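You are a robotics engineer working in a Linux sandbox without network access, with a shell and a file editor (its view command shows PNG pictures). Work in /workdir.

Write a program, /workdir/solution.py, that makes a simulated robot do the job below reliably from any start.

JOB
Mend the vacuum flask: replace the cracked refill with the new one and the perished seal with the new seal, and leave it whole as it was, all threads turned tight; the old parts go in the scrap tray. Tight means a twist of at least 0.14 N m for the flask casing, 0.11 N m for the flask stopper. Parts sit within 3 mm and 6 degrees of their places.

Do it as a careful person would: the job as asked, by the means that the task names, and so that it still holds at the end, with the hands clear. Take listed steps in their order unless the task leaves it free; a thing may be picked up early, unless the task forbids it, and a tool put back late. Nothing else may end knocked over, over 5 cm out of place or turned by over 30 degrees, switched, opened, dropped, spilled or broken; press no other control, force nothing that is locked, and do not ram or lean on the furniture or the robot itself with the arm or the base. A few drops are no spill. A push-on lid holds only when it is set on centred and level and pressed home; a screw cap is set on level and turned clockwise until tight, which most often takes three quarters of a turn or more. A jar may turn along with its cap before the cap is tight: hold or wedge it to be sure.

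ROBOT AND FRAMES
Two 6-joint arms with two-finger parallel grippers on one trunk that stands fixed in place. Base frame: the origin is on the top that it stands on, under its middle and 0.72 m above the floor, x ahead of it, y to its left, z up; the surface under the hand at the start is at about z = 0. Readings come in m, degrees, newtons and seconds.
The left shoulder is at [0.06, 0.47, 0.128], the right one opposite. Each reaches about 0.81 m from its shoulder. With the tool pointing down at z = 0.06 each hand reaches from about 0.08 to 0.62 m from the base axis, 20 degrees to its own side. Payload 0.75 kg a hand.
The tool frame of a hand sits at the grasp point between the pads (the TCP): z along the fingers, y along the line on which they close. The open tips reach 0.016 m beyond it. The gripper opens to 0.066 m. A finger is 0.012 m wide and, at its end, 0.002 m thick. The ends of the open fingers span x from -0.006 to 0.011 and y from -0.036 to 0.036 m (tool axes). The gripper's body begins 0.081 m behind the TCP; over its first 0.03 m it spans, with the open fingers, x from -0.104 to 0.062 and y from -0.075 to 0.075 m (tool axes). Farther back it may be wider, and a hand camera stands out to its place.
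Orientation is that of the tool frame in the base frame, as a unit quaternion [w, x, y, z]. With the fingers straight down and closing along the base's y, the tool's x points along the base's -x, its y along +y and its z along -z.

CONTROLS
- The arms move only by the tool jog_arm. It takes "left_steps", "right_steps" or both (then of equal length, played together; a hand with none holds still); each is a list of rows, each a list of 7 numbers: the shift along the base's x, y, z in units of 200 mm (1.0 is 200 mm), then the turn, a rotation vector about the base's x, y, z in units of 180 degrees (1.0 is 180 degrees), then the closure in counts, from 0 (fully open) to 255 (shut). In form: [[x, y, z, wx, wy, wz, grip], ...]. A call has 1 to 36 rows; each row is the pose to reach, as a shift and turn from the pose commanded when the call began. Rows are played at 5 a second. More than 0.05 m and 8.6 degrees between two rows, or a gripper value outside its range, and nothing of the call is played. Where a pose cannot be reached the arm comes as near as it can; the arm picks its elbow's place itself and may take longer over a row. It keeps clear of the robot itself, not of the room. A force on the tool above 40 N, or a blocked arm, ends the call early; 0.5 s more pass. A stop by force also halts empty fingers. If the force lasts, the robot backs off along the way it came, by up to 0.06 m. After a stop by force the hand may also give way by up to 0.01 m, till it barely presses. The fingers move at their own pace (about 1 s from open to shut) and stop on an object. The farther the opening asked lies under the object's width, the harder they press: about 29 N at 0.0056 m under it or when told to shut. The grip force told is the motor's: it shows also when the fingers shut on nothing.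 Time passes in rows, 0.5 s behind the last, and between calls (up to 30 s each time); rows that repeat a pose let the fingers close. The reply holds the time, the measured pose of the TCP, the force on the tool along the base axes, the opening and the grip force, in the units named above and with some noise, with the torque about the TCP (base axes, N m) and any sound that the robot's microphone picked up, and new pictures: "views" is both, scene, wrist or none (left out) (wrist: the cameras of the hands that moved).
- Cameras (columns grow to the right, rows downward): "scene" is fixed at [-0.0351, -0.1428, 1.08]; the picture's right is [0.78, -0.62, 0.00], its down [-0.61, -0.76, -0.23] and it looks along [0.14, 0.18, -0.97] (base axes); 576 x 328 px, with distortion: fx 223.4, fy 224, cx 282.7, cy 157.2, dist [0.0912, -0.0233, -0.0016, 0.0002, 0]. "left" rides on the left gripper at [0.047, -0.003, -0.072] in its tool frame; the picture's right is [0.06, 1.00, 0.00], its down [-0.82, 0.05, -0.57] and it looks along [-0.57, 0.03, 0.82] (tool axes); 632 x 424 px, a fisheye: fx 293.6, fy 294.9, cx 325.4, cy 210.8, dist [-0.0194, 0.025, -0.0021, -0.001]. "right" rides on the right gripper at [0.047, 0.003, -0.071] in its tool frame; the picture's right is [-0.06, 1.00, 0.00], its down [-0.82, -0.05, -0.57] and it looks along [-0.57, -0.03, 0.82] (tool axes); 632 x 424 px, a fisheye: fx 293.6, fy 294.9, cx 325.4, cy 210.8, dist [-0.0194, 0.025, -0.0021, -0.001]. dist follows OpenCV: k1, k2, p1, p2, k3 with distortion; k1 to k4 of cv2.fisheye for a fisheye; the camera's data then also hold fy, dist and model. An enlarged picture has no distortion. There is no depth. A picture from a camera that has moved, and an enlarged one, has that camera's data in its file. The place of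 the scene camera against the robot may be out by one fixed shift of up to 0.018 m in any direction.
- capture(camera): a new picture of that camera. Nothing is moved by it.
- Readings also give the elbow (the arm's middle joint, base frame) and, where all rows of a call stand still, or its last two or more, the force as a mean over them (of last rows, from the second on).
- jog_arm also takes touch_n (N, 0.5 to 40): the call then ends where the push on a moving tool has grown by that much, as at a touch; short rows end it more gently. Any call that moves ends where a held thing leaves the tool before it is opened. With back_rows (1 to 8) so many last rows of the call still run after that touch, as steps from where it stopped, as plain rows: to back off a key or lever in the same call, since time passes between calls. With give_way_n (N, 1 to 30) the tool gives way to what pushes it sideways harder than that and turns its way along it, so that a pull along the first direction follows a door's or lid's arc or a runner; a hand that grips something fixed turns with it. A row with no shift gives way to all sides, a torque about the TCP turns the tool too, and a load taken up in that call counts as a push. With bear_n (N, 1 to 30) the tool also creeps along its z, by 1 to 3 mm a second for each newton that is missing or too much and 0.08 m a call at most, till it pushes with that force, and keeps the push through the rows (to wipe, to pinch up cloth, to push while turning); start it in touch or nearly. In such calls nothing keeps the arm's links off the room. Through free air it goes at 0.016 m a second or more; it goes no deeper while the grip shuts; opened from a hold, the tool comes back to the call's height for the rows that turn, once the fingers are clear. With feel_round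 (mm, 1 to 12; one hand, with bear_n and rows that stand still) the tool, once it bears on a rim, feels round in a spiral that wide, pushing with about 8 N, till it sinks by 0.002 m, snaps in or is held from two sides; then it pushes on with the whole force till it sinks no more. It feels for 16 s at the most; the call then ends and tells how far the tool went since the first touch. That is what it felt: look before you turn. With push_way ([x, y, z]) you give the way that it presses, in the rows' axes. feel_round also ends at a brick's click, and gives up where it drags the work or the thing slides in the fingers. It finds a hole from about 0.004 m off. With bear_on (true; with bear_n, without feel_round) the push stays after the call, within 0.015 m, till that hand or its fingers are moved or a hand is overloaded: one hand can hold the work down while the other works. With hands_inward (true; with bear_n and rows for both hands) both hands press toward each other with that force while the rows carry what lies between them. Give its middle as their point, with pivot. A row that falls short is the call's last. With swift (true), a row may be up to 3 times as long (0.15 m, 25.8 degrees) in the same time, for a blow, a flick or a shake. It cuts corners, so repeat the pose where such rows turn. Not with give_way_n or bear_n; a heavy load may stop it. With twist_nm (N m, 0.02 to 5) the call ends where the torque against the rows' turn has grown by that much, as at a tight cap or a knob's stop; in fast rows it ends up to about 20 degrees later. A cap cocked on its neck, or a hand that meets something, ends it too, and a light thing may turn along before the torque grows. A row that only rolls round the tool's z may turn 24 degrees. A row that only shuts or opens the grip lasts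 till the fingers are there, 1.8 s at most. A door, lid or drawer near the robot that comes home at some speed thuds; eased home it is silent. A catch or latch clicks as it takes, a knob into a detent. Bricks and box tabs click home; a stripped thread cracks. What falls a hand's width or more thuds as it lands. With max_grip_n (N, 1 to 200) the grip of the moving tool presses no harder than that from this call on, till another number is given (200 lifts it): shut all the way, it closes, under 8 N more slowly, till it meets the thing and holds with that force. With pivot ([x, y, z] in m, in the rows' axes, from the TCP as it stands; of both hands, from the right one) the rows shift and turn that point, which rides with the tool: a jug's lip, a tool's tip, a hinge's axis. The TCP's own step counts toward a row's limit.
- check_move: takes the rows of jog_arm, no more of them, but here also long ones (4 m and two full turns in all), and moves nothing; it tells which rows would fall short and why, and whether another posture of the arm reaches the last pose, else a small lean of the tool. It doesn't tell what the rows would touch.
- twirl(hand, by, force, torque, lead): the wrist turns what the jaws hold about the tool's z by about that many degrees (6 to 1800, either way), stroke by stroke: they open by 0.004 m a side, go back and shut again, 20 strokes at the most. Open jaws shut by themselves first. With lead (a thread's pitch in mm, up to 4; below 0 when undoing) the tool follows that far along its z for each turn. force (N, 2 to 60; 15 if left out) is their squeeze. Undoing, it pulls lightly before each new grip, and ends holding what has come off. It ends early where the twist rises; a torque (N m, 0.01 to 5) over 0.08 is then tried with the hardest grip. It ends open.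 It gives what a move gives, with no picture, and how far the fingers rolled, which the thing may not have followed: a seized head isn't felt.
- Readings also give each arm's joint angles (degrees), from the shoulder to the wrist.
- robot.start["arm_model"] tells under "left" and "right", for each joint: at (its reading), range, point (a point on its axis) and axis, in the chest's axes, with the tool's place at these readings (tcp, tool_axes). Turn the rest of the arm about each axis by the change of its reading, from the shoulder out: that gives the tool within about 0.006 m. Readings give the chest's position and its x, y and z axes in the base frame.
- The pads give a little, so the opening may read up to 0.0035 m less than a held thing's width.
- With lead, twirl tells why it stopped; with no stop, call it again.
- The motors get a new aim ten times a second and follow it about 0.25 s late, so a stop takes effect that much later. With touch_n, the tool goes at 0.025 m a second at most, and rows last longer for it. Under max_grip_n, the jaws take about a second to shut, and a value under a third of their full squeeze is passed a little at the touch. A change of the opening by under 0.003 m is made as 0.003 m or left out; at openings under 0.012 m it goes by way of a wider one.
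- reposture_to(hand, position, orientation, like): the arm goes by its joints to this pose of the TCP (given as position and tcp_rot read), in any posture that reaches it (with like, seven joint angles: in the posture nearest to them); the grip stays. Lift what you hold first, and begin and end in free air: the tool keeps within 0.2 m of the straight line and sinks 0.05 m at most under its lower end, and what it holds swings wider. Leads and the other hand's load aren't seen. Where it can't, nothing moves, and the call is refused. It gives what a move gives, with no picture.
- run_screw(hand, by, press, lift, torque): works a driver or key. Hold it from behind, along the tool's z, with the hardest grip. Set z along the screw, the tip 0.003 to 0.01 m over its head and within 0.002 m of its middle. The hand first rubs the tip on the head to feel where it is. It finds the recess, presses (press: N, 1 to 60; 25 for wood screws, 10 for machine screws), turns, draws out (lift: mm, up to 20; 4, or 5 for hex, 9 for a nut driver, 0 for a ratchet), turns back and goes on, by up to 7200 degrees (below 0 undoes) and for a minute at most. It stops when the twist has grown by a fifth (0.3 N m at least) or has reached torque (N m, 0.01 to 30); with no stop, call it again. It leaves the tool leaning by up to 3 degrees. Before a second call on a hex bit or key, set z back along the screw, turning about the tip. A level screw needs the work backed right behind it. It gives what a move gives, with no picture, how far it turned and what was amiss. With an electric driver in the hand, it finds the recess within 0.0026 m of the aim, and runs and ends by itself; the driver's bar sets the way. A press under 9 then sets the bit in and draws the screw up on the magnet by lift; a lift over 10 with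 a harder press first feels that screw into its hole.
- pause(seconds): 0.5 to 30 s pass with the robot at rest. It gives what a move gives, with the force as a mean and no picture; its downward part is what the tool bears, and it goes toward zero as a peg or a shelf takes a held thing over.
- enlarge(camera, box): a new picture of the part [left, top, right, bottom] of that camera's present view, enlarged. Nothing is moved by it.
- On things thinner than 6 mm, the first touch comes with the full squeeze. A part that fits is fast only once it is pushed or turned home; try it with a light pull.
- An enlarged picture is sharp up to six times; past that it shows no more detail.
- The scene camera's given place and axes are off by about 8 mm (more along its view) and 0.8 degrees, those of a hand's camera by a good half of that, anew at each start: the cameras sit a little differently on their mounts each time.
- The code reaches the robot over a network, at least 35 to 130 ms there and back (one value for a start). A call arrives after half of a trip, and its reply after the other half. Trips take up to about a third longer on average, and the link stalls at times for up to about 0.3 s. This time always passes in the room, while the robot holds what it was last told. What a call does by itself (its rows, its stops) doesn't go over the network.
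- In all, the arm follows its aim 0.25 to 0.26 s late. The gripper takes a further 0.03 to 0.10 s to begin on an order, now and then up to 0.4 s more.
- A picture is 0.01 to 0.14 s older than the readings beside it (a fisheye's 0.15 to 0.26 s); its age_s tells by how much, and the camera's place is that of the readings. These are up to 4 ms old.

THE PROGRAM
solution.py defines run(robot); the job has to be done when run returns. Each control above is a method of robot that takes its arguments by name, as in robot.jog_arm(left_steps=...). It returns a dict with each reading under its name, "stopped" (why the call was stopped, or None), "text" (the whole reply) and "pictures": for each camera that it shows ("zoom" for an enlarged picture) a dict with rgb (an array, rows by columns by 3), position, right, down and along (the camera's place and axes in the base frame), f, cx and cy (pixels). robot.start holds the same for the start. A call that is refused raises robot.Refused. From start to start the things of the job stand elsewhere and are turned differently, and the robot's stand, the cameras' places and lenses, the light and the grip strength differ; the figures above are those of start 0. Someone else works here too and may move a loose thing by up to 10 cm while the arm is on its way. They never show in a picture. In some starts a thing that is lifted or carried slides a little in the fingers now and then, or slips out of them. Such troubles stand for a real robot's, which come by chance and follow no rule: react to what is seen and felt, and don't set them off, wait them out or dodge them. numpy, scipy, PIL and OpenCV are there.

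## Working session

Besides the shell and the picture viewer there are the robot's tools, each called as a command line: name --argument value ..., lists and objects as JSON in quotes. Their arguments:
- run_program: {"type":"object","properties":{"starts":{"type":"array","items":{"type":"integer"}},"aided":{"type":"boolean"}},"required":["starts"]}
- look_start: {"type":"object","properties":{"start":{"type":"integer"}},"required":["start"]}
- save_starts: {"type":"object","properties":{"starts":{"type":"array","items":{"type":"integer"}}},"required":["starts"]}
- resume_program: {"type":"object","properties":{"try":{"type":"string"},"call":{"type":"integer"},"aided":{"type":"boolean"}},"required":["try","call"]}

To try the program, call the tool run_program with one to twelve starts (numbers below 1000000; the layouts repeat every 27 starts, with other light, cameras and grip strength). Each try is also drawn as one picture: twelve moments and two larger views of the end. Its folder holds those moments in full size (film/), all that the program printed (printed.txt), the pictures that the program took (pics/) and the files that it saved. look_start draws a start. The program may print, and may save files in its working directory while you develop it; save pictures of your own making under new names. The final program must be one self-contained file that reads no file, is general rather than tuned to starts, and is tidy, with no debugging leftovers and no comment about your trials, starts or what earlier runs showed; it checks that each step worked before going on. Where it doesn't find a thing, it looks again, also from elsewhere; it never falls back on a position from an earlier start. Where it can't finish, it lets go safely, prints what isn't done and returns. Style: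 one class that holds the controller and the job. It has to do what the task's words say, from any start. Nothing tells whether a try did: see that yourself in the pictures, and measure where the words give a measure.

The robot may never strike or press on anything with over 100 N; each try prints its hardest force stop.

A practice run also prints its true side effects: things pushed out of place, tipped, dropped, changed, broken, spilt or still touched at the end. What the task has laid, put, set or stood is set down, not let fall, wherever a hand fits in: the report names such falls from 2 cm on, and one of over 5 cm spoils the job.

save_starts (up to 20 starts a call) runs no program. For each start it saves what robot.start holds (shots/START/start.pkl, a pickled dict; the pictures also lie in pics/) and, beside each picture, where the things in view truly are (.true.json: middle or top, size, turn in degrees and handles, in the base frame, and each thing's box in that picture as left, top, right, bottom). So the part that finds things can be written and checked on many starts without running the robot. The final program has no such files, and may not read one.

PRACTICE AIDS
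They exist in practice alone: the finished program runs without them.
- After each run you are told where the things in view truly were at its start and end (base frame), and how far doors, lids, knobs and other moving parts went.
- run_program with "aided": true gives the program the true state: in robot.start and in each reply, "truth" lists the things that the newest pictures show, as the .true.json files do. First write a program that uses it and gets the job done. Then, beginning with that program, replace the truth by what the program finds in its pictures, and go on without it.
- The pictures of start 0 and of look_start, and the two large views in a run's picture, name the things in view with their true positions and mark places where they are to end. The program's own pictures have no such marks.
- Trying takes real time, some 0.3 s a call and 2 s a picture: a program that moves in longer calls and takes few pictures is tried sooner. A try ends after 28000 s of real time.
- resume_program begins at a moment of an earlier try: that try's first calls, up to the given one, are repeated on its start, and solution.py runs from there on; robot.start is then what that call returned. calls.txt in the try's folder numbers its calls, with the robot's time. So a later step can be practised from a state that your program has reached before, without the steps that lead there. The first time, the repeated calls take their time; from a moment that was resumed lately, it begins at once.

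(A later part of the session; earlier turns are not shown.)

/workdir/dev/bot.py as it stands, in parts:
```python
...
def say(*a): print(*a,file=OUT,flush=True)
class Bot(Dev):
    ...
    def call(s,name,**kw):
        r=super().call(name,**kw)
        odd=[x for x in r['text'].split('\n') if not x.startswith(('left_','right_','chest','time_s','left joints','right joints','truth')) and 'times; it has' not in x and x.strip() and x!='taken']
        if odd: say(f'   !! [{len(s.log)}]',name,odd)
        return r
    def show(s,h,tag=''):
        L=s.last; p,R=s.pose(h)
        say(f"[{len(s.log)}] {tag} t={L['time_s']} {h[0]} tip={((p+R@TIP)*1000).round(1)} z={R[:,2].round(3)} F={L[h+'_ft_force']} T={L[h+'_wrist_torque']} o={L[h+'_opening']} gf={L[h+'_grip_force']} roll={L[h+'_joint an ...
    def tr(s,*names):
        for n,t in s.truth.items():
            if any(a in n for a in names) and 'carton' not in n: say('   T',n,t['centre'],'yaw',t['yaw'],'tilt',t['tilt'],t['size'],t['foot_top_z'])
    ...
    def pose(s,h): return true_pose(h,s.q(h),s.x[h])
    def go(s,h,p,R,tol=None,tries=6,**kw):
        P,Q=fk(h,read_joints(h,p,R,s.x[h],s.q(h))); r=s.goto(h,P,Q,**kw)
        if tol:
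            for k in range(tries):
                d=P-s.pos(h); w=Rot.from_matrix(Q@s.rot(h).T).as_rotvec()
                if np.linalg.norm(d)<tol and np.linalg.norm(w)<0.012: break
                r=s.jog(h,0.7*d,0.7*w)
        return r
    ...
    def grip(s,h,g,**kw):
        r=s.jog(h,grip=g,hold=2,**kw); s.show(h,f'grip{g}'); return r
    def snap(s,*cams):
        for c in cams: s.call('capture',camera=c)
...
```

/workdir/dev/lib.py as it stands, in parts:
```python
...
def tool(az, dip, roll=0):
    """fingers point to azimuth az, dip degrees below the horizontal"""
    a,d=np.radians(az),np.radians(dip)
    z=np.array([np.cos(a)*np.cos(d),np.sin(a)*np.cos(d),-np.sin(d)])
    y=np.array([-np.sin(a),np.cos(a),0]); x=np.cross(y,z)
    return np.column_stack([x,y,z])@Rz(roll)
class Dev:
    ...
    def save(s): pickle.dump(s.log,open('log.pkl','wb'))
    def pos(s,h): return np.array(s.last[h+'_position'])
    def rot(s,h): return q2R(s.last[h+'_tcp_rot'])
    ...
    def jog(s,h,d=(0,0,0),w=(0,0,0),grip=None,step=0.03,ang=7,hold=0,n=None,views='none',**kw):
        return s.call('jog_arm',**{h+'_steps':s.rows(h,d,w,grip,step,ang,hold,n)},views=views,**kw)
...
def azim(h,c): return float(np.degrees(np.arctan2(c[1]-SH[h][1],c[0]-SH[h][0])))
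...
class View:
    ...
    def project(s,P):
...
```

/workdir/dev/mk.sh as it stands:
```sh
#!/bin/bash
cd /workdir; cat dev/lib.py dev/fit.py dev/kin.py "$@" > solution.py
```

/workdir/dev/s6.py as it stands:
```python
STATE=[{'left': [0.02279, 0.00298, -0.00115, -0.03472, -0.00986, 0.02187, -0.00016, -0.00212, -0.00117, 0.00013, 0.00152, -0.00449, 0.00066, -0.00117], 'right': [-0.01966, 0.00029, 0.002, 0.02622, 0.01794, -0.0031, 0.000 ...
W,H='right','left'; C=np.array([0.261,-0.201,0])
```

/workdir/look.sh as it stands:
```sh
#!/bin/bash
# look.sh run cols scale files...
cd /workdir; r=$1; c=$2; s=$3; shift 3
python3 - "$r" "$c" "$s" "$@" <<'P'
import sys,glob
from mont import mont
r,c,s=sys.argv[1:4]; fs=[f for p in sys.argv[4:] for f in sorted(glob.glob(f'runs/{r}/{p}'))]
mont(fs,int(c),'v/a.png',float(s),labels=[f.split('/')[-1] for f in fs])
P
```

```bash
cd /workdir; cat dev/e8.py dev/e9.py; cat runs/013_start6/out.txt | tail -40; tail -25 runs/013_start6/calls.txt; ls runs/013_start6 runs/013_start6/pics
```

```text
def run(robot):
    b=Bot(robot,STATE)
    b.grip(W,255,views='wrist'); b.tr('flask ')
    roll(b,W,-30,step=5); b.tr('flask ')
    roll(b,W,-30,step=5,bear_n=10); b.tr('flask ')
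    roll(b,W,-30,step=5,bear_n=20); b.tr('flask ')
    roll(b,W,-30,step=5,bear_n=30); b.tr('flask ')
    b.call('pause',seconds=1); b.show(W)
    b.save()
def run(robot):
    b=Bot(robot,STATE); c=C
    azh=azim(H,c)-22; Rh=tool(azh,30)
    b.tip(H,c-0.3*hv(azh)+[0,0,0.3],tool(azh,75))
    b.tip(H,c-0.15*hv(azh)+[0,0,0.10],Rh); b.learn(H,FLASK,c)
    b.tip(H,c-0.06*hv(azh)+[0,0,0.03],Rh,tol=0.001); b.learn(H,FLASK,c,0.003,1)
    b.tip(H,c-0.03*hv(azh)+[0,0,0.015],Rh,tol=0.001); b.show(H); b.learn(H,FLASK,c,0.003,1)
    b.tip(H,c+0.004*hv(azh)+[0,0,0.013],Rh,tol=0.001,step=0.008); b.show(H); b.snap(H); b.tr('flask')
    b.grip(H,255,views='wrist'); b.tr('flask')
    b.grip(W,255,views='wrist'); b.tr('flask')
    print(b.state(),len(b.log))
    for k in range(5):
        roll(b,W,-30,step=5); b.show(H); b.snap(H); b.tr('flask ')
    b.save()
learn left [-0.9  1.3 -1.3] [-0.15  0.09] 0.73
[17]  t=46.5 l tip=[ 263.9 -171.5   14.4] z=[-0.083 -0.863 -0.499] F=[-0.2, 1.3, 1.0] T=[-0.02, 0.0, 0.07] o=0.066 gf=0.0 roll=-109.8
learn left [-0.   1.2  0.4] [-0.03  0.44] 0.84
[22]  t=51.1 l tip=[ 260.4 -205.5   13.5] z=[-0.079 -0.862 -0.501] F=[-2.3, 5.1, 2.3] T=[-0.05, 0.09, -0.09] o=0.066 gf=0.0 roll=-97.4
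   T flask foot [0.261, -0.201, 0.018] yaw -80.0 tilt 0 [0.062, 0.062, 0.036] [0.0, 0.036]
   T flask casing [0.261, -0.201, 0.103] yaw -80.0 tilt 0 [0.062, 0.062, 0.158] [0.024, 0.182]
   T flask cup [0.261, -0.201, 0.179] yaw -80.0 tilt 0 [0.062, 0.062, 0.048] [0.155, 0.203]
[24] grip255 t=52.6 l tip=[ 260.2 -206.    13.2] z=[-0.078 -0.862 -0.5  ] F=[-1.7, 5.7, 3.0] T=[0.07, -0.04, -0.03] o=0.0607 gf=32.8 roll=-97.5
   T flask foot [0.261, -0.201, 0.018] yaw -80.0 tilt 0 [0.062, 0.062, 0.036] [0.0, 0.036]
   T flask casing [0.261, -0.201, 0.103] yaw -80.0 tilt 0 [0.062, 0.062, 0.158] [0.024, 0.182]
   T flask cup [0.261, -0.201, 0.179] yaw -80.0 tilt 0 [0.062, 0.062, 0.048] [0.155, 0.203]
[25] grip255 t=54.0 r tip=[ 260.1 -202.   137.8] z=[-0.006 -0.01  -1.   ] F=[-0.4, -0.3, 3.7] T=[-0.17, 0.09, 0.04] o=0.0611 gf=32.9 roll=0.5
   T flask foot [0.261, -0.201, 0.018] yaw -80.0 tilt 0 [0.062, 0.062, 0.036] [0.0, 0.036]
   T flask casing [0.261, -0.201, 0.103] yaw -80.0 tilt 0 [0.062, 0.062, 0.158] [0.024, 0.182]
   T flask cup [0.261, -0.201, 0.179] yaw -80.0 tilt 0 [0.062, 0.062, 0.048] [0.155, 0.203]
[26] roll-30 t=55.9 r tip=[ 261.7 -202.5  138. ] z=[-0.007 -0.007 -1.   ] F=[-0.1, -1.3, 6.7] T=[-0.19, -0.19, -0.07] o=0.0611 gf=32.9 roll=-29.0
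[26]  t=55.9 l tip=[ 260.4 -206.3   13.3] z=[-0.08  -0.863 -0.498] F=[-1.2, 6.1, 4.1] T=[0.06, 0.02, 0.06] o=0.0607 gf=33.1 roll=-97.1
   T flask foot [0.261, -0.201, 0.018] yaw -79.0 tilt 0 [0.062, 0.062, 0.036] [0.0, 0.036]
   T flask casing [0.262, -0.201, 0.103] yaw -50.0 tilt 1 [0.062, 0.062, 0.158] [0.024, 0.183]
   T flask cup [0.262, -0.201, 0.179] yaw -50.0 tilt 1 [0.062, 0.062, 0.048] [0.155, 0.204]
[28] roll-30 t=57.8 r tip=[ 263.  -202.3  138.4] z=[-0.011 -0.003 -1.   ] F=[0.5, 0.1, 5.7] T=[-0.01, -0.47, 0.0] o=0.0611 gf=33.2 roll=-60.1
[28]  t=57.8 l tip=[ 261.1 -206.2   13.5] z=[-0.079 -0.864 -0.497] F=[-0.9, 3.1, 3.3] T=[-0.03, 0.15, 0.02] o=0.0607 gf=32.5 roll=-97.1
   T flask foot [0.261, -0.201, 0.018] yaw -79.0 tilt 1 [0.062, 0.062, 0.036] [0.0, 0.037]
   T flask casing [0.262, -0.201, 0.104] yaw -19.0 tilt 1 [0.062, 0.062, 0.158] [0.024, 0.183]
   T flask cup [0.264, -0.201, 0.18] yaw -19.0 tilt 1 [0.062, 0.062, 0.048] [0.155, 0.204]
[30] roll-30 t=59.7 r tip=[ 265.7 -203.9  139.1] z=[-0.019 -0.001 -1.   ] F=[-0.4, -1.6, 5.0] T=[0.25, -0.01, -0.56] o=0.0611 gf=33.2 roll=-86.5
[30]  t=59.7 l tip=[ 261.5 -206.2   13.5] z=[-0.078 -0.863 -0.498] F=[-1.4, 2.1, -0.3] T=[-0.61, -0.14, 0.43] o=0.0608 gf=33.4 roll=-97.6
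   T flask foot [0.262, -0.201, 0.019] yaw -79.0 tilt 2 [0.062, 0.062, 0.036] [0.0, 0.038]
   T flask casing [0.264, -0.202, 0.104] yaw 6.0 tilt 2 [0.062, 0.062, 0.158] [0.024, 0.185]
   T flask cup [0.267, -0.203, 0.18] yaw 6.0 tilt 2 [0.062, 0.062, 0.048] [0.155, 0.206]
[32] roll-30 t=61.6 r tip=[ 272.3 -206.6  140.5] z=[-0.015 -0.001 -1.   ] F=[0.5, -6.1, 2.5] T=[0.77, -0.31, -0.32] o=0.0611 gf=33.0 roll=-118.3
[32]  t=61.6 l tip=[ 262.4 -206.1   13.1] z=[-0.075 -0.864 -0.497] F=[-2.7, 6.3, 0.7] T=[-1.37, -0.19, 0.48] o=0.0612 gf=32.6 roll=-98.2
   T flask foot [0.263, -0.202, 0.02] yaw -80.0 tilt 4 [0.062, 0.062, 0.036] [-0.001, 0.041]
   T flask casing [0.269, -0.204, 0.106] yaw 36.0 tilt 4 [0.062, 0.062, 0.158] [0.024, 0.188]
   T flask cup [0.274, -0.207, 0.181] yaw 36.0 tilt 4 [0.062, 0.062, 0.048] [0.154, 0.209]
[34] roll-30 t=63.5 r tip=[ 270.8 -205.2  140.8] z=[-0.022 -0.004 -1.   ] F=[-0.1, -6.8, 4.8] T=[0.35, -0.14, -0.34] o=0.0613 gf=33.1 roll=-148.3
[34]  t=63.5 l tip=[ 263.9 -205.3   12.1] z=[-0.074 -0.864 -0.498] F=[-1.4, 4.3, 1.2] T=[-0.8, -0.28, 0.41] o=0.0609 gf=33.1 roll=-98.5
   T flask foot [0.264, -0.201, 0.019] yaw -81.0 tilt 3 [0.062, 0.062, 0.036] [-0.001, 0.04]
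   T flask casing [0.268, -0.204, 0.105] yaw 66.0 tilt 3 [0.062, 0.062, 0.158] [0.025, 0.186]
   T flask cup [0.271, -0.206, 0.181] yaw 66.0 tilt 3 [0.062, 0.062, 0.048] [0.156, 0.207]
46 41.6 s jog_arm
47 42.7 s pause
48 42.8 s enlarge
49 44.2 s jog_arm
50 45.0 s jog_arm
51 45.8 s jog_arm
52 46.5 s jog_arm
53 47.6 s pause
54 47.7 s enlarge
55 49.6 s jog_arm
56 50.4 s jog_arm
57 51.1 s jog_arm
58 51.2 s capture
59 52.6 s jog_arm
60 54.0 s jog_arm
61 55.9 s jog_arm
62 56.0 s capture
63 57.8 s jog_arm
64 57.9 s capture
65 59.7 s jog_arm
66 59.8 s capture
67 61.6 s jog_arm
68 61.7 s capture
69 63.5 s jog_arm
70 63.5 s capture
runs/013_start6:
calls.txt
film
film.png
fit01.png
fit02.png
fit03.png
log.pkl
out.txt
pics
printed.txt
solution.py

runs/013_start6/pics:
047_zoom.json
047_zoom.png
057_zoom.json
057_zoom.png
064_zoom.json
064_zoom.png
069_left.json
069_left.png
070_left.json
070_left.png
071_right.json
071_right.png
072_right.json
072_right.png
074_left.json
074_left.png
075_right.json
075_right.png
076_left.json
076_left.png
077_right.json
077_right.png
078_left.json
078_left.png
079_right.json
079_right.png
081_left.json
081_left.png
082_right.json
082_right.png
083_left.json
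083_left.png
```

View /workdir/start0/pics/000_scene.png

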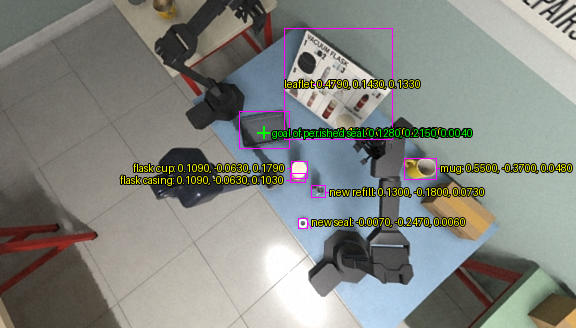

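```bash
cd /workdir; cat > dev/s6b.py <<'E'
STATE[0]['left']=[0.02165,0.00089,0.01499,-0.03697,-0.00358,0.02445,0.00056,-0.00437,0.00172,-0.00046,-0.00036,0.00028,0.01695,-0.00157]
STATE[2]={'left':255,'right':255}
E
cat > dev/e10.py <<'E'
def run(robot):
    b=Bot(robot,STATE); c=C
    b.grip(W,0); 
    R=b.pose(W)[1]
    b.go(W,c+[0,0,0.146+0.016],tool(azim(W,c),90,5),tol=0.0005,step=0.005); b.show(W); b.tr('flask ')
    for k in range(8):
        r=b.call('twirl',hand=W,by=-80,force=30,lead=-3); b.show(W); say(r['text'][-400:]); b.show(H); b.snap(H); b.tr('flask ','refill','seal')
        if b.last[W+'_opening']<0.064: break
    b.snap('scene')
    b.save()
E
dev/mk.sh dev/bot.py dev/s6.py dev/s6b.py dev/e10.py
```

```text
(no output)
```

resume_program --try "013_start6" --call 60 --aided true

```text
start 6: the program ran to its end; ended at 185 s after 25 calls; force stops 0; side effects: vac foot is still touched; picture: runs/014_start6/film.png
truly, at the start (base frame, m): flask foot middle [0.261, -0.201, 0.018], turned -80.0 degrees; new refill middle [0.036, -0.119, 0.073], turned 7.0 degrees; new seal middle [0.146, -0.128, 0.006], turned 79.0 degrees; flask casing middle [0.261, -0.201, 0.103], turned -80.0 degrees; flask cup middle [0.261, -0.201, 0.179], turned -80.0 degrees; scrap tray top [0.052, 0.253, 0.004], turned -110.0 degrees; mug middle [0.5, -0.32, 0.048], turned 110.0 degrees; leaflet middle [0.371, 0.253, 0.133], turned -105.0 degrees; carton of flask cups middle [0.49, -0.55, 0.045], turned -85.0 degrees
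truly, at the end (base frame, m): flask foot middle [0.265, -0.201, 0.018], turned -80.0 degrees; new refill middle [0.036, -0.119, 0.073], turned 7.0 degrees; new seal middle [0.146, -0.128, 0.006], turned 79.0 degrees; flask casing middle [0.265, -0.2, 0.108], turned -170.0 degrees; flask cup middle [0.265, -0.2, 0.184], turned -170.0 degrees; scrap tray top [0.052, 0.253, 0.004], turned -110.0 degrees; mug middle [0.5, -0.32, 0.048], turned 110.0 degrees; carton of flask cups middle [0.49, -0.55, 0.045], turned -85.0 degrees
```

```bash
cd /workdir; cut -c1-330 runs/014_start6/out.txt | head -70
```

```text
[1] grip0 t=55.4 r tip=[ 260.  -201.9  137.9] z=[-0.006 -0.01  -1.   ] F=[0.7, 1.1, -0.1] T=[-0.09, 0.04, 0.0] o=0.066 gf=0.0 roll=0.5
[8]  t=61.1 r tip=[ 259.2 -202.8  147.3] z=[ 0.001  0.001 -1.   ] F=[0.2, -0.4, -1.9] T=[-0.08, 0.09, -0.04] o=0.066 gf=0.1 roll=5.6
   T flask foot [0.261, -0.202, 0.018] yaw -80.0 tilt 0 [0.062, 0.062, 0.036] [0.0, 0.036]
   T flask casing [0.261, -0.201, 0.103] yaw -80.0 tilt 0 [0.062, 0.062, 0.158] [0.024, 0.182]
   T flask cup [0.261, -0.201, 0.179] yaw -80.0 tilt 0 [0.062, 0.062, 0.048] [0.155, 0.203]
   !! [9] twirl ['fingers rolled: -80.0', 'strokes: 2']
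[9]  t=67.9 r tip=[ 263.1 -203.   148.3] z=[ 0.005  0.    -1.   ] F=[-0.2, -0.6, -1.9] T=[0.03, 0.05, -0.02] o=0.066 gf=0.1 roll=-74.4
17]
right_ft_force: [-0.2, -0.6, -1.9]
right_mean force: [-0.24, -0.13, -1.68]
right_wrist_torque: [0.03, 0.05, -0.02]
right_opening: 0.066
right_grip_force: 0.1
right_joint angles: [54.7, -3.1, 0.0, 105.9, -1.8, 75.8, -74.4]
right_elbow: [0.085, -0.435, 0.431]
chest position: [-0.0001, 0.0001, 0.1279]
chest axes: [[1.0, 0.0, 0.0], [0.0, 1.0, 0.0], [0.0, 0.0, 1.0]]
fingers rolled: -80.0
strokes: 2
[9]  t=67.9 l tip=[ 262.2 -206.4   13.3] z=[-0.077 -0.864 -0.497] F=[-0.2, 1.3, 2.4] T=[0.09, -0.07, 0.02] o=0.0607 gf=32.8 roll=-97.9
   T flask foot [0.262, -0.201, 0.018] yaw -79.0 tilt 0 [0.062, 0.062, 0.036] [0.0, 0.036]
   T new refill [0.036, -0.119, 0.073] yaw 7.0 tilt 0 [0.047, 0.047, 0.145] [0.0, 0.145]
   T new seal [0.146, -0.128, 0.006] yaw 79.0 tilt 0 [0.041, 0.041, 0.012] [0.0, 0.012]
   T flask casing [0.262, -0.201, 0.104] yaw 0.0 tilt 0 [0.062, 0.062, 0.158] [0.025, 0.183]
   T flask cup [0.262, -0.201, 0.179] yaw 0.0 tilt 0 [0.062, 0.062, 0.048] [0.155, 0.204]
   !! [11] twirl ['fingers rolled: -80.0', 'strokes: 2']
[11]  t=75.0 r tip=[ 265.5 -201.7  149.3] z=[ 0.005  0.003 -1.   ] F=[-0.6, -3.6, -2.4] T=[0.06, -0.09, 0.01] o=0.0658 gf=0.0 roll=-155.1
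]
right_ft_force: [-0.6, -3.6, -2.4]
right_mean force: [-0.85, -2.71, -2.6]
right_wrist_torque: [0.06, -0.09, 0.01]
right_opening: 0.0658
right_grip_force: 0.0
right_joint angles: [54.2, -3.2, 0.0, 105.8, -1.8, 76.0, -155.1]
right_elbow: [0.0851, -0.436, 0.431]
chest position: [-0.0001, 0.0001, 0.1279]
chest axes: [[1.0, 0.0, 0.0], [0.0, 1.0, 0.0], [0.0, 0.0, 1.0]]
fingers rolled: -80.0
strokes: 2
[11]  t=75.0 l tip=[ 263.3 -206.    13.1] z=[-0.075 -0.864 -0.498] F=[-0.7, 1.9, 2.9] T=[-0.12, 0.0, 0.0] o=0.0607 gf=32.7 roll=-98.0
   T flask foot [0.264, -0.201, 0.018] yaw -79.0 tilt 0 [0.062, 0.062, 0.036] [0.0, 0.036]
   T new refill [0.036, -0.119, 0.073] yaw 7.0 tilt 0 [0.047, 0.047, 0.145] [0.0, 0.145]
   T new seal [0.146, -0.128, 0.006] yaw 79.0 tilt 0 [0.041, 0.041, 0.012] [0.0, 0.012]
   T flask casing [0.264, -0.201, 0.104] yaw 80.0 tilt 0 [0.062, 0.062, 0.158] [0.025, 0.183]
   T flask cup [0.264, -0.201, 0.18] yaw 80.0 tilt 0 [0.062, 0.062, 0.048] [0.156, 0.204]
   !! [13] twirl ['fingers rolled: -80.0', 'strokes: 2']
[13]  t=104.4 r tip=[ 269.2 -200.6  155.9] z=[ 0.017  0.02  -1.   ] F=[-0.2, -0.4, 0.0] T=[0.04, -0.08, 0.0] o=0.066 gf=0.1 roll=-114.5
4]
right_ft_force: [-0.2, -0.4, 0.0]
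right_mean force: [-0.44, -1.17, 0.26]
right_wrist_torque: [0.04, -0.08, 0.0]
right_opening: 0.066
right_grip_force: 0.1
right_joint angles: [54.0, -3.6, 0.0, 105.0, -1.7, 75.9, -114.5]
right_elbow: [0.0839, -0.4371, 0.4309]
chest position: [-0.0001, 0.0001, 0.1279]
chest axes: [[1.0, 0.0, 0.0], [0.0, 1.0, 0.0], [0.0, 0.0, 1.0]]
fingers rolled: -80.0
strokes: 2
[13]  t=104.4 l tip=[ 266.2 -205.7   13.6] z=[-0.071 -0.865 -0.497] F=[0.6, 1.1, 1.7] T=[0.12, 0.04, 0.05] o=0.0607 gf=33.0 roll=-97.5
   T flask foot [0.267, -0.201, 0.018] yaw -79.0 tilt 1 [0.062, 0.062, 0.036] [0.0, 0.037]
   T new refill [0.036, -0.119, 0.073] yaw 7.0 tilt 0 [0.047, 0.047, 0.145] [0.0, 0.145]
   T new seal [0.146, -0.128, 0.006] yaw 79.0 tilt 0 [0.041, 0.041, 0.012] [0.0, 0.012]
   T flask casing [0.267, -0.199, 0.105] yaw 153.0 tilt 1 [0.062, 0.062, 0.158] [0.026, 0.185]
   T flask cup [0.267, -0.198, 0.181] yaw 153.0 tilt 1 [0.062, 0.062, 0.048] [0.157, 0.206]
   !! [15] twirl ['fingers rolled: -80.0', 'strokes: 2']
[15]  t=123.0 r tip=[ 268.3 -200.   159.7] z=[ 0.02   0.022 -1.   ] F=[-0.9, -0.3, -0.7] T=[0.1, -0.07, 0.0] o=0.066 gf=0.2 roll=-133.6
27]
right_ft_force: [-0.9, -0.3, -0.7]
right_mean force: [-0.59, -1.27, -0.5]
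```

```bash
cd /workdir; grep -E "^\[|T flask (foot|casing)|!!" runs/014_start6/out.txt | cut -c1-200 | tail -32; ls runs/014_start6/pics | head -40
```

```text
   T flask foot [0.264, -0.201, 0.018] yaw -79.0 tilt 0 [0.062, 0.062, 0.036] [0.0, 0.036]
   T flask casing [0.264, -0.201, 0.104] yaw 80.0 tilt 0 [0.062, 0.062, 0.158] [0.025, 0.183]
   !! [13] twirl ['fingers rolled: -80.0', 'strokes: 2']
[13]  t=104.4 r tip=[ 269.2 -200.6  155.9] z=[ 0.017  0.02  -1.   ] F=[-0.2, -0.4, 0.0] T=[0.04, -0.08, 0.0] o=0.066 gf=0.1 roll=-114.5
[13]  t=104.4 l tip=[ 266.2 -205.7   13.6] z=[-0.071 -0.865 -0.497] F=[0.6, 1.1, 1.7] T=[0.12, 0.04, 0.05] o=0.0607 gf=33.0 roll=-97.5
   T flask foot [0.267, -0.201, 0.018] yaw -79.0 tilt 1 [0.062, 0.062, 0.036] [0.0, 0.037]
   T flask casing [0.267, -0.199, 0.105] yaw 153.0 tilt 1 [0.062, 0.062, 0.158] [0.026, 0.185]
   !! [15] twirl ['fingers rolled: -80.0', 'strokes: 2']
[15]  t=123.0 r tip=[ 268.3 -200.   159.7] z=[ 0.02   0.022 -1.   ] F=[-0.9, -0.3, -0.7] T=[0.1, -0.07, 0.0] o=0.066 gf=0.2 roll=-133.6
[15]  t=123.0 l tip=[ 266.2 -205.7   13.5] z=[-0.073 -0.865 -0.497] F=[0.1, 0.3, 2.5] T=[0.11, 0.01, 0.02] o=0.0607 gf=33.0 roll=-97.5
   T flask foot [0.266, -0.201, 0.018] yaw -79.0 tilt 1 [0.062, 0.062, 0.036] [0.0, 0.037]
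   T flask casing [0.266, -0.2, 0.106] yaw -127.0 tilt 1 [0.062, 0.062, 0.158] [0.026, 0.185]
   !! [17] twirl ['fingers rolled: -80.0', 'strokes: 2']
[17]  t=135.6 r tip=[ 267.7 -199.3  160.1] z=[ 0.017  0.022 -1.   ] F=[-0.1, -0.6, 0.4] T=[-0.09, -0.01, -0.02] o=0.066 gf=0.1 roll=-154.1
[17]  t=135.6 l tip=[ 265.8 -205.7   13.3] z=[-0.071 -0.864 -0.498] F=[1.4, 0.8, 2.2] T=[0.11, 0.0, 0.01] o=0.0607 gf=32.8 roll=-97.6
   T flask foot [0.266, -0.201, 0.018] yaw -79.0 tilt 0 [0.062, 0.062, 0.036] [0.0, 0.036]
   T flask casing [0.266, -0.2, 0.106] yaw -48.0 tilt 0 [0.062, 0.062, 0.158] [0.027, 0.185]
   !! [19] twirl ['fingers rolled: -80.0', 'strokes: 2']
[19]  t=160.1 r tip=[ 268.9 -200.3  162.3] z=[ 0.015  0.03  -0.999] F=[-0.3, -1.4, -0.3] T=[0.12, -0.12, -0.02] o=0.066 gf=0.1 roll=-114.2
[19]  t=160.1 l tip=[ 265.8 -205.8   13.4] z=[-0.071 -0.865 -0.497] F=[0.4, -0.2, 1.9] T=[0.11, 0.0, 0.0] o=0.0607 gf=32.8 roll=-97.4
   T flask foot [0.266, -0.201, 0.018] yaw -79.0 tilt 1 [0.062, 0.062, 0.036] [0.0, 0.037]
   T flask casing [0.266, -0.2, 0.107] yaw 31.0 tilt 1 [0.062, 0.062, 0.158] [0.028, 0.186]
   !! [21] twirl ['fingers rolled: -80.0', 'strokes: 2']
[21]  t=172.2 r tip=[ 268.1 -199.9  162.2] z=[ 0.013  0.03  -0.999] F=[0.0, 0.7, -0.7] T=[0.01, -0.07, 0.0] o=0.066 gf=0.1 roll=-134.0
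[21]  t=172.2 l tip=[ 265.2 -206.    13.3] z=[-0.073 -0.865 -0.497] F=[0.2, -0.8, 2.9] T=[0.08, -0.05, -0.01] o=0.0607 gf=32.4 roll=-97.5
   T flask foot [0.266, -0.201, 0.018] yaw -80.0 tilt 0 [0.062, 0.062, 0.036] [0.0, 0.036]
   T flask casing [0.266, -0.2, 0.108] yaw 110.0 tilt 0 [0.062, 0.062, 0.158] [0.029, 0.187]
   !! [23] twirl ['fingers rolled: -80.0', 'strokes: 2']
[23]  t=185.1 r tip=[ 267.7 -200.2  162.6] z=[ 0.011  0.03  -0.999] F=[1.3, 0.8, 0.3] T=[-0.02, 0.05, -0.03] o=0.066 gf=0.0 roll=-153.8
[23]  t=185.1 l tip=[ 265.  -206.1   13.3] z=[-0.073 -0.865 -0.497] F=[0.6, -0.7, 1.8] T=[0.11, -0.03, 0.02] o=0.0607 gf=32.5 roll=-97.5
   T flask foot [0.265, -0.201, 0.018] yaw -80.0 tilt 0 [0.062, 0.062, 0.036] [0.0, 0.036]
   T flask casing [0.265, -0.2, 0.108] yaw -170.0 tilt 0 [0.062, 0.062, 0.158] [0.029, 0.187]
072_right.json
072_right.png
085_left.json
085_left.png
088_left.json
088_left.png
091_left.json
091_left.png
094_left.json
094_left.png
097_left.json
097_left.png
100_left.json
100_left.png
103_left.json
103_left.png
106_left.json
106_left.png
107_scene.json
107_scene.png
```

```bash
cd /workdir; cat > dev/e11.py <<'E'
def stroke(b,h,deg,lead=0.003,back=True,**kw):
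    a=b.rot(h)[:,2]; n=int(np.ceil(abs(deg)/8)); dz=-deg/360*lead
    row=lambda t,g,z=None:[0,0,float((dz*t if z is None else z)/0.2),*map(float,a*deg*t/180),g]
    rows=[row(0,255)]+[row(k/n,255) for k in range(1,n+1)]+[row(1,255)]*2
    b.g[h]=255
    return b.call('jog_arm',**{h+'_steps':rows},views='none',**kw)
def unwind(b,h,deg):
    a=b.rot(h)[:,2]; n=int(np.ceil(abs(deg)/8))
    row=lambda t,g:[0,0,0,*map(float,a*deg*t/180),g]
    b.g[h]=0
    return b.call('jog_arm',**{h+'_steps':[row(0,0)]+[row(k/n,0) for k in range(1,n+1)]},views='none')
def run(robot):
    b=Bot(robot,STATE); c=C
    b.grip(W,0); 
    b.go(W,c+[0.001,0.001,0.146+0.016],tool(azim(W,c),90,5),tol=0.0005,step=0.005); b.show(W); b.tr('flask ')
    for k in range(16):
        stroke(b,W,-75); b.show(W,'stroke'); b.snap(H); b.tr('flask foot','flask casing')
        if k>=5:
            z0=b.pos(W)[2]
            b.jog(W,[0,0,0.008],hold=2); b.show(W,'pull'); b.show(H); b.snap(H); b.tr('flask foot','flask casing')
            if b.truth['flask casing']['foot_top_z'][0]-b.truth['flask foot']['foot_top_z'][0]>0.024+k*0.000625+0.003: break
            b.jog(W,[0,0,-0.008],hold=2); b.show(W,'down')
        unwind(b,W,75)
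    b.snap('scene')
    b.save()
E
dev/mk.sh dev/bot.py dev/s6.py dev/s6b.py dev/e11.py
```

```text
(no output)
```

resume_program --try "013_start6" --call 60 --aided true

```text
start 6: the program ran to its end; ended at 134 s after 52 calls; force stops 0; side effects: vac foot is still touched; vac casing is still touched; vac cup is still touched; picture: runs/015_start6/film.png
truly, at the start (base frame, m): flask foot middle [0.261, -0.201, 0.018], turned -80.0 degrees; new refill middle [0.036, -0.119, 0.073], turned 7.0 degrees; new seal middle [0.146, -0.128, 0.006], turned 79.0 degrees; flask casing middle [0.261, -0.201, 0.103], turned -80.0 degrees; flask cup middle [0.261, -0.201, 0.179], turned -80.0 degrees; scrap tray top [0.052, 0.253, 0.004], turned -110.0 degrees; mug middle [0.5, -0.32, 0.048], turned 110.0 degrees; leaflet middle [0.371, 0.253, 0.133], turned -105.0 degrees; carton of flask cups middle [0.49, -0.55, 0.045], turned -85.0 degrees
truly, at the end (base frame, m): flask foot middle [0.257, -0.204, 0.018], turned -80.0 degrees; new refill middle [0.036, -0.119, 0.073], turned 7.0 degrees; new seal middle [0.146, -0.128, 0.006], turned 79.0 degrees; flask casing middle [0.26, -0.204, 0.113], turned -77.0 degrees; flask cup middle [0.263, -0.202, 0.19], turned -75.0 degrees; scrap tray top [0.052, 0.253, 0.004], turned -110.0 degrees; mug middle [0.5, -0.32, 0.048], turned 110.0 degrees; carton of flask cups middle [0.49, -0.55, 0.045], turned -85.0 degrees
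```

```bash
cd /workdir; cut -c1-190 runs/015_start6/out.txt | sed 's/\[0.062, 0.062, 0....\]//' | tail -75
```

```text
[1] grip0 t=55.4 r tip=[ 260.  -201.9  137.9] z=[-0.006 -0.01  -1.   ] F=[0.7, 1.1, -0.1] T=[-0.1, 0.04, 0.0] o=0.066 gf=0.0 roll=0.4
[8]  t=61.2 r tip=[ 261.2 -201.6  149.1] z=[ 0.007  0.006 -1.   ] F=[1.3, 1.6, 0.2] T=[0.02, 0.07, -0.01] o=0.066 gf=0.1 roll=5.7
   T flask foot [0.261, -0.202, 0.018] yaw -80.0 tilt 0  [0.0, 0.036]
   T flask casing [0.261, -0.201, 0.103] yaw -80.0 tilt 0  [0.024, 0.182]
   T flask cup [0.261, -0.201, 0.179] yaw -80.0 tilt 0  [0.155, 0.203]
[9] stroke t=64.6 r tip=[ 261.7 -201.6  149.9] z=[-0.009  0.011 -1.   ] F=[-1.1, -1.3, -0.2] T=[0.34, -0.47, 0.01] o=0.0607 gf=32.5 roll=-70.0
   T flask foot [0.261, -0.202, 0.018] yaw -79.0 tilt 1  [0.0, 0.037]
   T flask casing [0.262, -0.202, 0.104] yaw -4.0 tilt 1  [0.025, 0.183]
[12] stroke t=71.0 r tip=[ 264.  -204.1  151.4] z=[-0.021  0.002 -1.   ] F=[-1.1, -2.5, 0.2] T=[0.21, -0.39, -0.04] o=0.0606 gf=32.7 roll=-69.9
   T flask foot [0.261, -0.202, 0.019] yaw -79.0 tilt 1  [0.0, 0.037]
   T flask casing [0.262, -0.202, 0.105] yaw 69.0 tilt 1  [0.025, 0.184]
[15] stroke t=77.6 r tip=[ 263.6 -203.6  152.2] z=[-0.03  -0.006 -1.   ] F=[-1.0, -2.1, 0.4] T=[0.27, -0.58, -0.02] o=0.0613 gf=32.7 roll=-70.2
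   T flask foot [0.261, -0.202, 0.019] yaw -79.0 tilt 1  [0.0, 0.037]
   T flask casing [0.262, -0.202, 0.105] yaw 143.0 tilt 1  [0.026, 0.185]
[18] stroke t=84.0 r tip=[ 264.1 -204.1  152. ] z=[-0.033 -0.016 -0.999] F=[-1.6, -2.3, -0.7] T=[0.29, -0.55, 0.01] o=0.0611 gf=33.0 roll=-70.3
   T flask foot [0.26, -0.203, 0.019] yaw -79.0 tilt 1  [0.0, 0.038]
   T flask casing [0.262, -0.202, 0.106] yaw -143.0 tilt 2  [0.026, 0.186]
[21] stroke t=90.4 r tip=[ 265.1 -204.5  153.3] z=[-0.042 -0.015 -0.999] F=[-0.9, -3.1, 0.1] T=[0.26, -0.6, -0.06] o=0.0603 gf=32.7 roll=-70.5
   T flask foot [0.26, -0.203, 0.019] yaw -79.0 tilt 2  [0.0, 0.038]
   T flask casing [0.263, -0.203, 0.107] yaw -69.0 tilt 2  [0.027, 0.187]
[24] stroke t=97.0 r tip=[ 264.1 -203.9  154.8] z=[-0.046 -0.018 -0.999] F=[-0.3, -2.4, -0.9] T=[0.14, -0.48, -0.03] o=0.0603 gf=32.9 roll=-70.2
   T flask foot [0.26, -0.203, 0.019] yaw -79.0 tilt 2  [0.0, 0.038]
   T flask casing [0.263, -0.203, 0.107] yaw -2.0 tilt 2  [0.028, 0.187]
[26] pull t=98.3 r tip=[ 261.3 -204.3  155.8] z=[-0.056 -0.028 -0.998] F=[-2.6, -3.6, -10.9] T=[0.4, -0.7, -0.02] o=0.0603 gf=33.3 roll=-70.3
[26]  t=98.3 l tip=[ 255.7 -209.8   15.3] z=[-0.083 -0.866 -0.493] F=[-1.2, -0.8, 4.4] T=[-0.12, 0.38, 0.08] o=0.0607 gf=33.2 roll=-95.3
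   T flask foot [0.256, -0.205, 0.02] yaw -79.0 tilt 2  [0.001, 0.039]
   T flask casing [0.26, -0.204, 0.108] yaw -1.0 tilt 2  [0.028, 0.189]
[28] down t=99.6 r tip=[ 263.  -203.1  155.6] z=[-0.051 -0.022 -0.998] F=[0.2, -0.8, -1.2] T=[-0.14, -0.2, 0.0] o=0.0603 gf=33.0 roll=-70.3
[30] stroke t=105.9 r tip=[ 262.7 -202.2  156. ] z=[-0.05  -0.025 -0.998] F=[-0.6, -1.0, 2.4] T=[0.22, -0.43, -0.05] o=0.0608 gf=32.6 roll=-70.4
   T flask foot [0.26, -0.203, 0.019] yaw -79.0 tilt 1  [0.0, 0.038]
   T flask casing [0.262, -0.202, 0.108] yaw 63.0 tilt 2  [0.028, 0.188]
[32] pull t=107.2 r tip=[ 260.5 -203.5  157.4] z=[-0.062 -0.034 -0.997] F=[-2.6, -2.8, -11.6] T=[0.46, -0.53, 0.0] o=0.0608 gf=33.1 roll=-70.6
[32]  t=107.2 l tip=[ 256.3 -209.9   15.3] z=[-0.081 -0.866 -0.493] F=[-1.1, -1.4, 5.1] T=[-0.05, 0.31, 0.05] o=0.0607 gf=33.2 roll=-95.8
   T flask foot [0.257, -0.205, 0.02] yaw -79.0 tilt 2  [0.001, 0.039]
   T flask casing [0.26, -0.204, 0.109] yaw 63.0 tilt 2  [0.029, 0.189]
[34] down t=108.5 r tip=[ 263.  -202.1  156.8] z=[-0.053 -0.023 -0.998] F=[0.0, 1.3, -0.1] T=[-0.09, -0.02, -0.01] o=0.0608 gf=32.7 roll=-70.7
[36] stroke t=114.8 r tip=[ 266.1 -204.2  156.7] z=[-0.055 -0.033 -0.998] F=[0.5, -0.7, 1.7] T=[0.08, -0.65, -0.04] o=0.0605 gf=32.3 roll=-70.3
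   T flask foot [0.261, -0.203, 0.019] yaw -79.0 tilt 2  [0.0, 0.038]
   T flask casing [0.264, -0.203, 0.109] yaw 135.0 tilt 2  [0.028, 0.189]
   !! [38] jog_arm ['heard: pop']
[38] pull t=116.1 r tip=[ 262.2 -205.3  157.8] z=[-0.07  -0.043 -0.997] F=[-2.2, -4.7, -9.2] T=[0.24, -0.49, -0.03] o=0.0604 gf=31.9 roll=-70.4
[38]  t=116.1 l tip=[ 257.2 -208.8   14.3] z=[-0.08  -0.866 -0.494] F=[-0.6, -0.9, 3.4] T=[-0.18, 0.22, 0.03] o=0.0607 gf=32.5 roll=-95.8
   T flask foot [0.258, -0.204, 0.019] yaw -79.0 tilt 2  [0.0, 0.038]
   T flask casing [0.26, -0.204, 0.109] yaw 135.0 tilt 2  [0.029, 0.189]
[40] down t=117.3 r tip=[ 264.  -203.4  157.3] z=[-0.062 -0.034 -0.997] F=[0.6, 0.8, 3.3] T=[-0.16, -0.09, -0.03] o=0.0604 gf=32.0 roll=-70.5
[42] stroke t=123.5 r tip=[ 263.6 -202.5  157.3] z=[-0.06  -0.035 -0.998] F=[-1.0, -0.4, 4.0] T=[0.12, -0.42, -0.02] o=0.0612 gf=32.6 roll=-70.6
   T flask foot [0.261, -0.203, 0.018] yaw -79.0 tilt 1  [0.0, 0.037]
   T flask casing [0.263, -0.202, 0.109] yaw -151.0 tilt 1  [0.029, 0.188]
[44] pull t=124.8 r tip=[ 260.4 -204.1  159. ] z=[-0.072 -0.045 -0.996] F=[-3.3, -1.6, -7.3] T=[0.13, -0.19, -0.01] o=0.0609 gf=31.5 roll=-70.8
[44]  t=124.8 l tip=[ 257.7 -208.8   13.7] z=[-0.079 -0.864 -0.496] F=[0.7, -1.8, 3.6] T=[0.15, 0.06, 0.0] o=0.0607 gf=32.5 roll=-96.6
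   T flask foot [0.258, -0.204, 0.019] yaw -80.0 tilt 1  [0.0, 0.037]
   T flask casing [0.26, -0.203, 0.109] yaw -151.0 tilt 1  [0.029, 0.188]
[46] down t=126.0 r tip=[ 262.7 -202.7  158.3] z=[-0.066 -0.037 -0.997] F=[1.5, 1.5, 4.9] T=[-0.09, -0.04, 0.02] o=0.0609 gf=32.3 roll=-70.8
[48] stroke t=132.4 r tip=[ 263.3 -202.8  157.6] z=[-0.068 -0.045 -0.997] F=[-0.2, -1.2, 3.0] T=[0.01, -0.17, -0.01] o=0.0612 gf=32.7 roll=-70.4
   T flask foot [0.261, -0.202, 0.018] yaw -80.0 tilt 0  [0.0, 0.036]
   T flask casing [0.262, -0.202, 0.109] yaw -77.0 tilt 1  [0.03, 0.189]
[50] pull t=133.7 r tip=[ 261.5 -204.7  161.2] z=[-0.078 -0.055 -0.995] F=[-0.5, -1.5, -4.3] T=[0.28, -0.22, 0.03] o=0.0612 gf=33.2 roll=-70.7
[50]  t=133.7 l tip=[ 257.  -208.5   12.9] z=[-0.081 -0.863 -0.498] F=[-0.3, -1.7, 1.9] T=[0.07, -0.01, 0.0] o=0.0607 gf=33.0 roll=-97.5
   T flask foot [0.257, -0.204, 0.018] yaw -80.0 tilt 0  [0.0, 0.036]
   T flask casing [0.26, -0.204, 0.113] yaw -77.0 tilt 2  [0.033, 0.193]
```

```bash
cd /workdir; tail -3 runs/015_start6/calls.txt; cat > dev/e12.py <<'E'
def run(robot):
    b=Bot(robot,STATE); c=np.array([0.257,-0.204,0])
    R=b.pose(W)[1]; R=tool(np.degrees(np.arctan2(R[1,1],R[0,1]))-90,90)
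    for z in (0.165,0.175,0.19,0.22,0.26,0.29,0.31):
        b.go(W,c+[0,0,z+0.016],R,step=0.008,tol=0.0015,tries=2); b.show(W); b.show(H); b.snap(H); b.tr('flask ','refill','seal','stopper')
    b.snap('scene',W)
    b.call('enlarge',camera=H,box=[160,0,480,300])
    v=View(b.call('capture',camera='scene')['pictures']['scene']); u=v.project(c+[0,0,0.15])
    b.call('enlarge',camera='scene',box=[int(u[0]-70),int(u[1]-40),int(u[0]+70),int(u[1]+40)])
    b.save()
E
dev/mk.sh dev/bot.py dev/s6.py dev/s6b.py dev/e12.py
```

```text
110 133.7 s jog_arm
111 133.7 s capture
112 133.8 s capture
```

resume_program --try "015_start6" --call 110 --aided true

```text
start 6: the program ran to its end; ended at 149 s after 27 calls; force stops 0; side effects: vac foot is still touched; vac casing is still touched; vac cup is still touched; picture: runs/016_start6/film.png
truly, at the start (base frame, m): flask foot middle [0.261, -0.201, 0.018], turned -80.0 degrees; new refill middle [0.036, -0.119, 0.073], turned 7.0 degrees; new seal middle [0.146, -0.128, 0.006], turned 79.0 degrees; flask casing middle [0.261, -0.201, 0.103], turned -80.0 degrees; flask cup middle [0.261, -0.201, 0.179], turned -80.0 degrees; scrap tray top [0.052, 0.253, 0.004], turned -110.0 degrees; mug middle [0.5, -0.32, 0.048], turned 110.0 degrees; leaflet middle [0.371, 0.253, 0.133], turned -105.0 degrees; carton of flask cups middle [0.49, -0.55, 0.045], turned -85.0 degrees
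truly, at the end (base frame, m): flask foot middle [0.262, -0.202, 0.018], turned -80.0 degrees; new refill middle [0.036, -0.119, 0.073], turned 7.0 degrees; new seal middle [0.146, -0.128, 0.006], turned 79.0 degrees; flask casing middle [0.26, -0.201, 0.263], turned -76.0 degrees; flask cup middle [0.258, -0.204, 0.34], turned -74.0 degrees; cracked refill middle [0.262, -0.202, 0.084], turned -80.0 degrees; perished seal middle [0.262, -0.202, 0.155], turned -80.0 degrees; scrap tray top [0.052, 0.253, 0.004], turned -110.0 degrees; mug middle [0.5, -0.32, 0.048], turned 110.0 degrees; carton of flask cups middle [0.49, -0.55, 0.045], turned -85.0 degrees
```

```bash
cd /workdir; cut -c1-190 runs/016_start6/out.txt | grep -v "new " | tail -55; ls runs/016_start6/pics/*.png
```

```text
[3]  t=136.0 r tip=[ 259.  -205.3  165. ] z=[ 0.002 -0.002 -1.   ] F=[3.3, 4.5, 1.2] T=[-0.11, 0.03, 0.0] o=0.0612 gf=32.5 roll=-69.2
[3]  t=136.0 l tip=[ 261.9 -207.1   13.1] z=[-0.076 -0.864 -0.498] F=[-0.2, 0.7, 2.2] T=[0.05, -0.02, -0.04] o=0.0607 gf=32.5 roll=-97.4
   T flask foot [0.262, -0.202, 0.018] yaw -80.0 tilt 0 [0.062, 0.062, 0.036] [0.0, 0.036]
   T flask casing [0.261, -0.202, 0.117] yaw -76.0 tilt 3 [0.062, 0.062, 0.158] [0.035, 0.198]
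   T flask cup [0.258, -0.205, 0.194] yaw -74.0 tilt 2 [0.062, 0.062, 0.048] [0.169, 0.219]
   T cracked refill [0.262, -0.202, 0.084] yaw -80.0 tilt 0 [0.047, 0.047, 0.145] [0.012, 0.157]
[7]  t=138.6 r tip=[ 258.3 -206.6  175.5] z=[-0.001 -0.003 -1.   ] F=[-0.4, 0.9, -3.9] T=[0.08, -0.13, 0.01] o=0.0612 gf=32.2 roll=-69.0
[7]  t=138.6 l tip=[ 261.8 -207.2   13.1] z=[-0.076 -0.864 -0.498] F=[0.0, 0.1, 1.6] T=[0.0, -0.01, -0.03] o=0.0607 gf=32.8 roll=-97.4
   T flask foot [0.262, -0.202, 0.018] yaw -80.0 tilt 0 [0.062, 0.062, 0.036] [0.0, 0.036]
   T flask casing [0.26, -0.203, 0.127] yaw -77.0 tilt 3 [0.062, 0.062, 0.158] [0.046, 0.208]
   T flask cup [0.257, -0.206, 0.205] yaw -75.0 tilt 2 [0.062, 0.062, 0.048] [0.179, 0.23]
   T cracked refill [0.262, -0.202, 0.085] yaw -80.0 tilt 0 [0.047, 0.047, 0.145] [0.012, 0.157]
[10]  t=140.4 r tip=[ 258.4 -205.9  189.9] z=[-0.     0.002 -1.   ] F=[0.8, -0.3, -5.7] T=[0.19, -0.05, 0.0] o=0.0612 gf=32.6 roll=-69.1
[10]  t=140.4 l tip=[ 261.8 -207.2   13.1] z=[-0.076 -0.864 -0.498] F=[-0.1, 0.7, 2.0] T=[0.0, -0.03, -0.01] o=0.0607 gf=32.7 roll=-97.4
   T flask foot [0.262, -0.202, 0.018] yaw -80.0 tilt 0 [0.062, 0.062, 0.036] [0.0, 0.036]
   T flask casing [0.26, -0.202, 0.142] yaw -76.0 tilt 3 [0.062, 0.062, 0.158] [0.061, 0.223]
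   T flask cup [0.258, -0.205, 0.219] yaw -75.0 tilt 2 [0.062, 0.062, 0.048] [0.194, 0.245]
   T cracked refill [0.262, -0.202, 0.085] yaw -80.0 tilt 0 [0.047, 0.047, 0.145] [0.012, 0.157]
[12]  t=141.9 r tip=[ 259.1 -205.3  220.6] z=[ 0.     0.003 -1.   ] F=[-0.1, -1.0, -4.2] T=[0.12, -0.07, 0.0] o=0.0612 gf=32.2 roll=-69.2
[12]  t=141.9 l tip=[ 261.8 -207.2   13.1] z=[-0.076 -0.864 -0.498] F=[-0.5, -0.1, 1.5] T=[-0.04, -0.03, 0.02] o=0.0607 gf=32.5 roll=-97.4
   T flask foot [0.262, -0.202, 0.018] yaw -80.0 tilt 0 [0.062, 0.062, 0.036] [0.0, 0.036]
   T flask casing [0.261, -0.202, 0.172] yaw -76.0 tilt 3 [0.062, 0.062, 0.158] [0.091, 0.253]
   T flask cup [0.258, -0.204, 0.25] yaw -75.0 tilt 2 [0.062, 0.062, 0.048] [0.224, 0.275]
   T cracked refill [0.262, -0.202, 0.084] yaw -80.0 tilt 0 [0.047, 0.047, 0.145] [0.012, 0.157]
[16]  t=145.1 r tip=[ 259.  -206.2  262.1] z=[ 0.006  0.    -1.   ] F=[-0.8, -1.3, -1.5] T=[0.03, -0.08, 0.0] o=0.0611 gf=32.9 roll=-69.3
[16]  t=145.1 l tip=[ 261.8 -207.2   13.1] z=[-0.076 -0.864 -0.498] F=[0.3, 0.6, 2.5] T=[-0.01, 0.0, 0.02] o=0.0607 gf=32.7 roll=-97.4
   T flask foot [0.262, -0.202, 0.018] yaw -80.0 tilt 0 [0.062, 0.062, 0.036] [0.0, 0.036]
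   T flask casing [0.261, -0.203, 0.213] yaw -76.0 tilt 3 [0.062, 0.062, 0.158] [0.132, 0.295]
   T flask cup [0.258, -0.205, 0.291] yaw -74.0 tilt 2 [0.062, 0.062, 0.048] [0.266, 0.316]
   T cracked refill [0.262, -0.202, 0.084] yaw -80.0 tilt 0 [0.047, 0.047, 0.145] [0.012, 0.157]
   T perished seal [0.262, -0.202, 0.155] yaw -80.0 tilt 0 [0.041, 0.041, 0.012] [0.149, 0.161]
[19]  t=147.3 r tip=[ 257.4 -206.2  289.5] z=[-0.006 -0.002 -1.   ] F=[-3.1, -3.5, -4.1] T=[0.11, -0.08, -0.02] o=0.0611 gf=33.3 roll=-69.4
[19]  t=147.3 l tip=[ 261.7 -207.2   13.1] z=[-0.076 -0.864 -0.498] F=[1.3, 0.3, 1.7] T=[-0.01, -0.01, 0.01] o=0.0607 gf=33.0 roll=-97.4
   T flask foot [0.262, -0.202, 0.018] yaw -80.0 tilt 0 [0.062, 0.062, 0.036] [0.0, 0.036]
   T flask casing [0.259, -0.203, 0.241] yaw -76.0 tilt 3 [0.062, 0.062, 0.158] [0.16, 0.322]
   T flask cup [0.257, -0.205, 0.319] yaw -74.0 tilt 2 [0.062, 0.062, 0.048] [0.293, 0.344]
   T cracked refill [0.262, -0.202, 0.084] yaw -80.0 tilt 0 [0.047, 0.047, 0.145] [0.012, 0.157]
   T perished seal [0.262, -0.202, 0.155] yaw -80.0 tilt 0 [0.041, 0.041, 0.012] [0.149, 0.161]
[21]  t=148.6 r tip=[ 258.6 -205.4  310.5] z=[-0.005 -0.001 -1.   ] F=[-2.5, -3.4, -5.7] T=[0.1, -0.09, 0.0] o=0.0611 gf=32.9 roll=-69.1
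[21]  t=148.6 l tip=[ 261.7 -207.2   13.1] z=[-0.076 -0.864 -0.498] F=[0.3, 0.0, 2.4] T=[-0.02, 0.02, 0.01] o=0.0607 gf=32.9 roll=-97.4
   T flask foot [0.262, -0.202, 0.018] yaw -80.0 tilt 0 [0.062, 0.062, 0.036] [0.0, 0.036]
   T flask casing [0.26, -0.202, 0.262] yaw -76.0 tilt 3 [0.062, 0.062, 0.158] [0.181, 0.343]
   T flask cup [0.257, -0.204, 0.34] yaw -74.0 tilt 2 [0.062, 0.062, 0.048] [0.315, 0.365]
   T cracked refill [0.262, -0.202, 0.085] yaw -80.0 tilt 0 [0.047, 0.047, 0.145] [0.012, 0.157]
   T perished seal [0.262, -0.202, 0.155] yaw -80.0 tilt 0 [0.041, 0.041, 0.012] [0.149, 0.161]
runs/016_start6/pics/140_left.png
runs/016_start6/pics/144_left.png
runs/016_start6/pics/148_left.png
runs/016_start6/pics/150_left.png
runs/016_start6/pics/154_left.png
runs/016_start6/pics/158_left.png
runs/016_start6/pics/160_left.png
runs/016_start6/pics/161_scene.png
runs/016_start6/pics/162_right.png
runs/016_start6/pics/163_zoom.png
runs/016_start6/pics/164_scene.png
runs/016_start6/pics/165_zoom.png
```

```bash
cd /workdir; ./look.sh 016_start6 3 0.8 pics/140_left.png pics/154_left.png pics/160_left.png pics/162_right.png pics/163_zoom.png pics/165_zoom.png
```

```text
(no output)
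```

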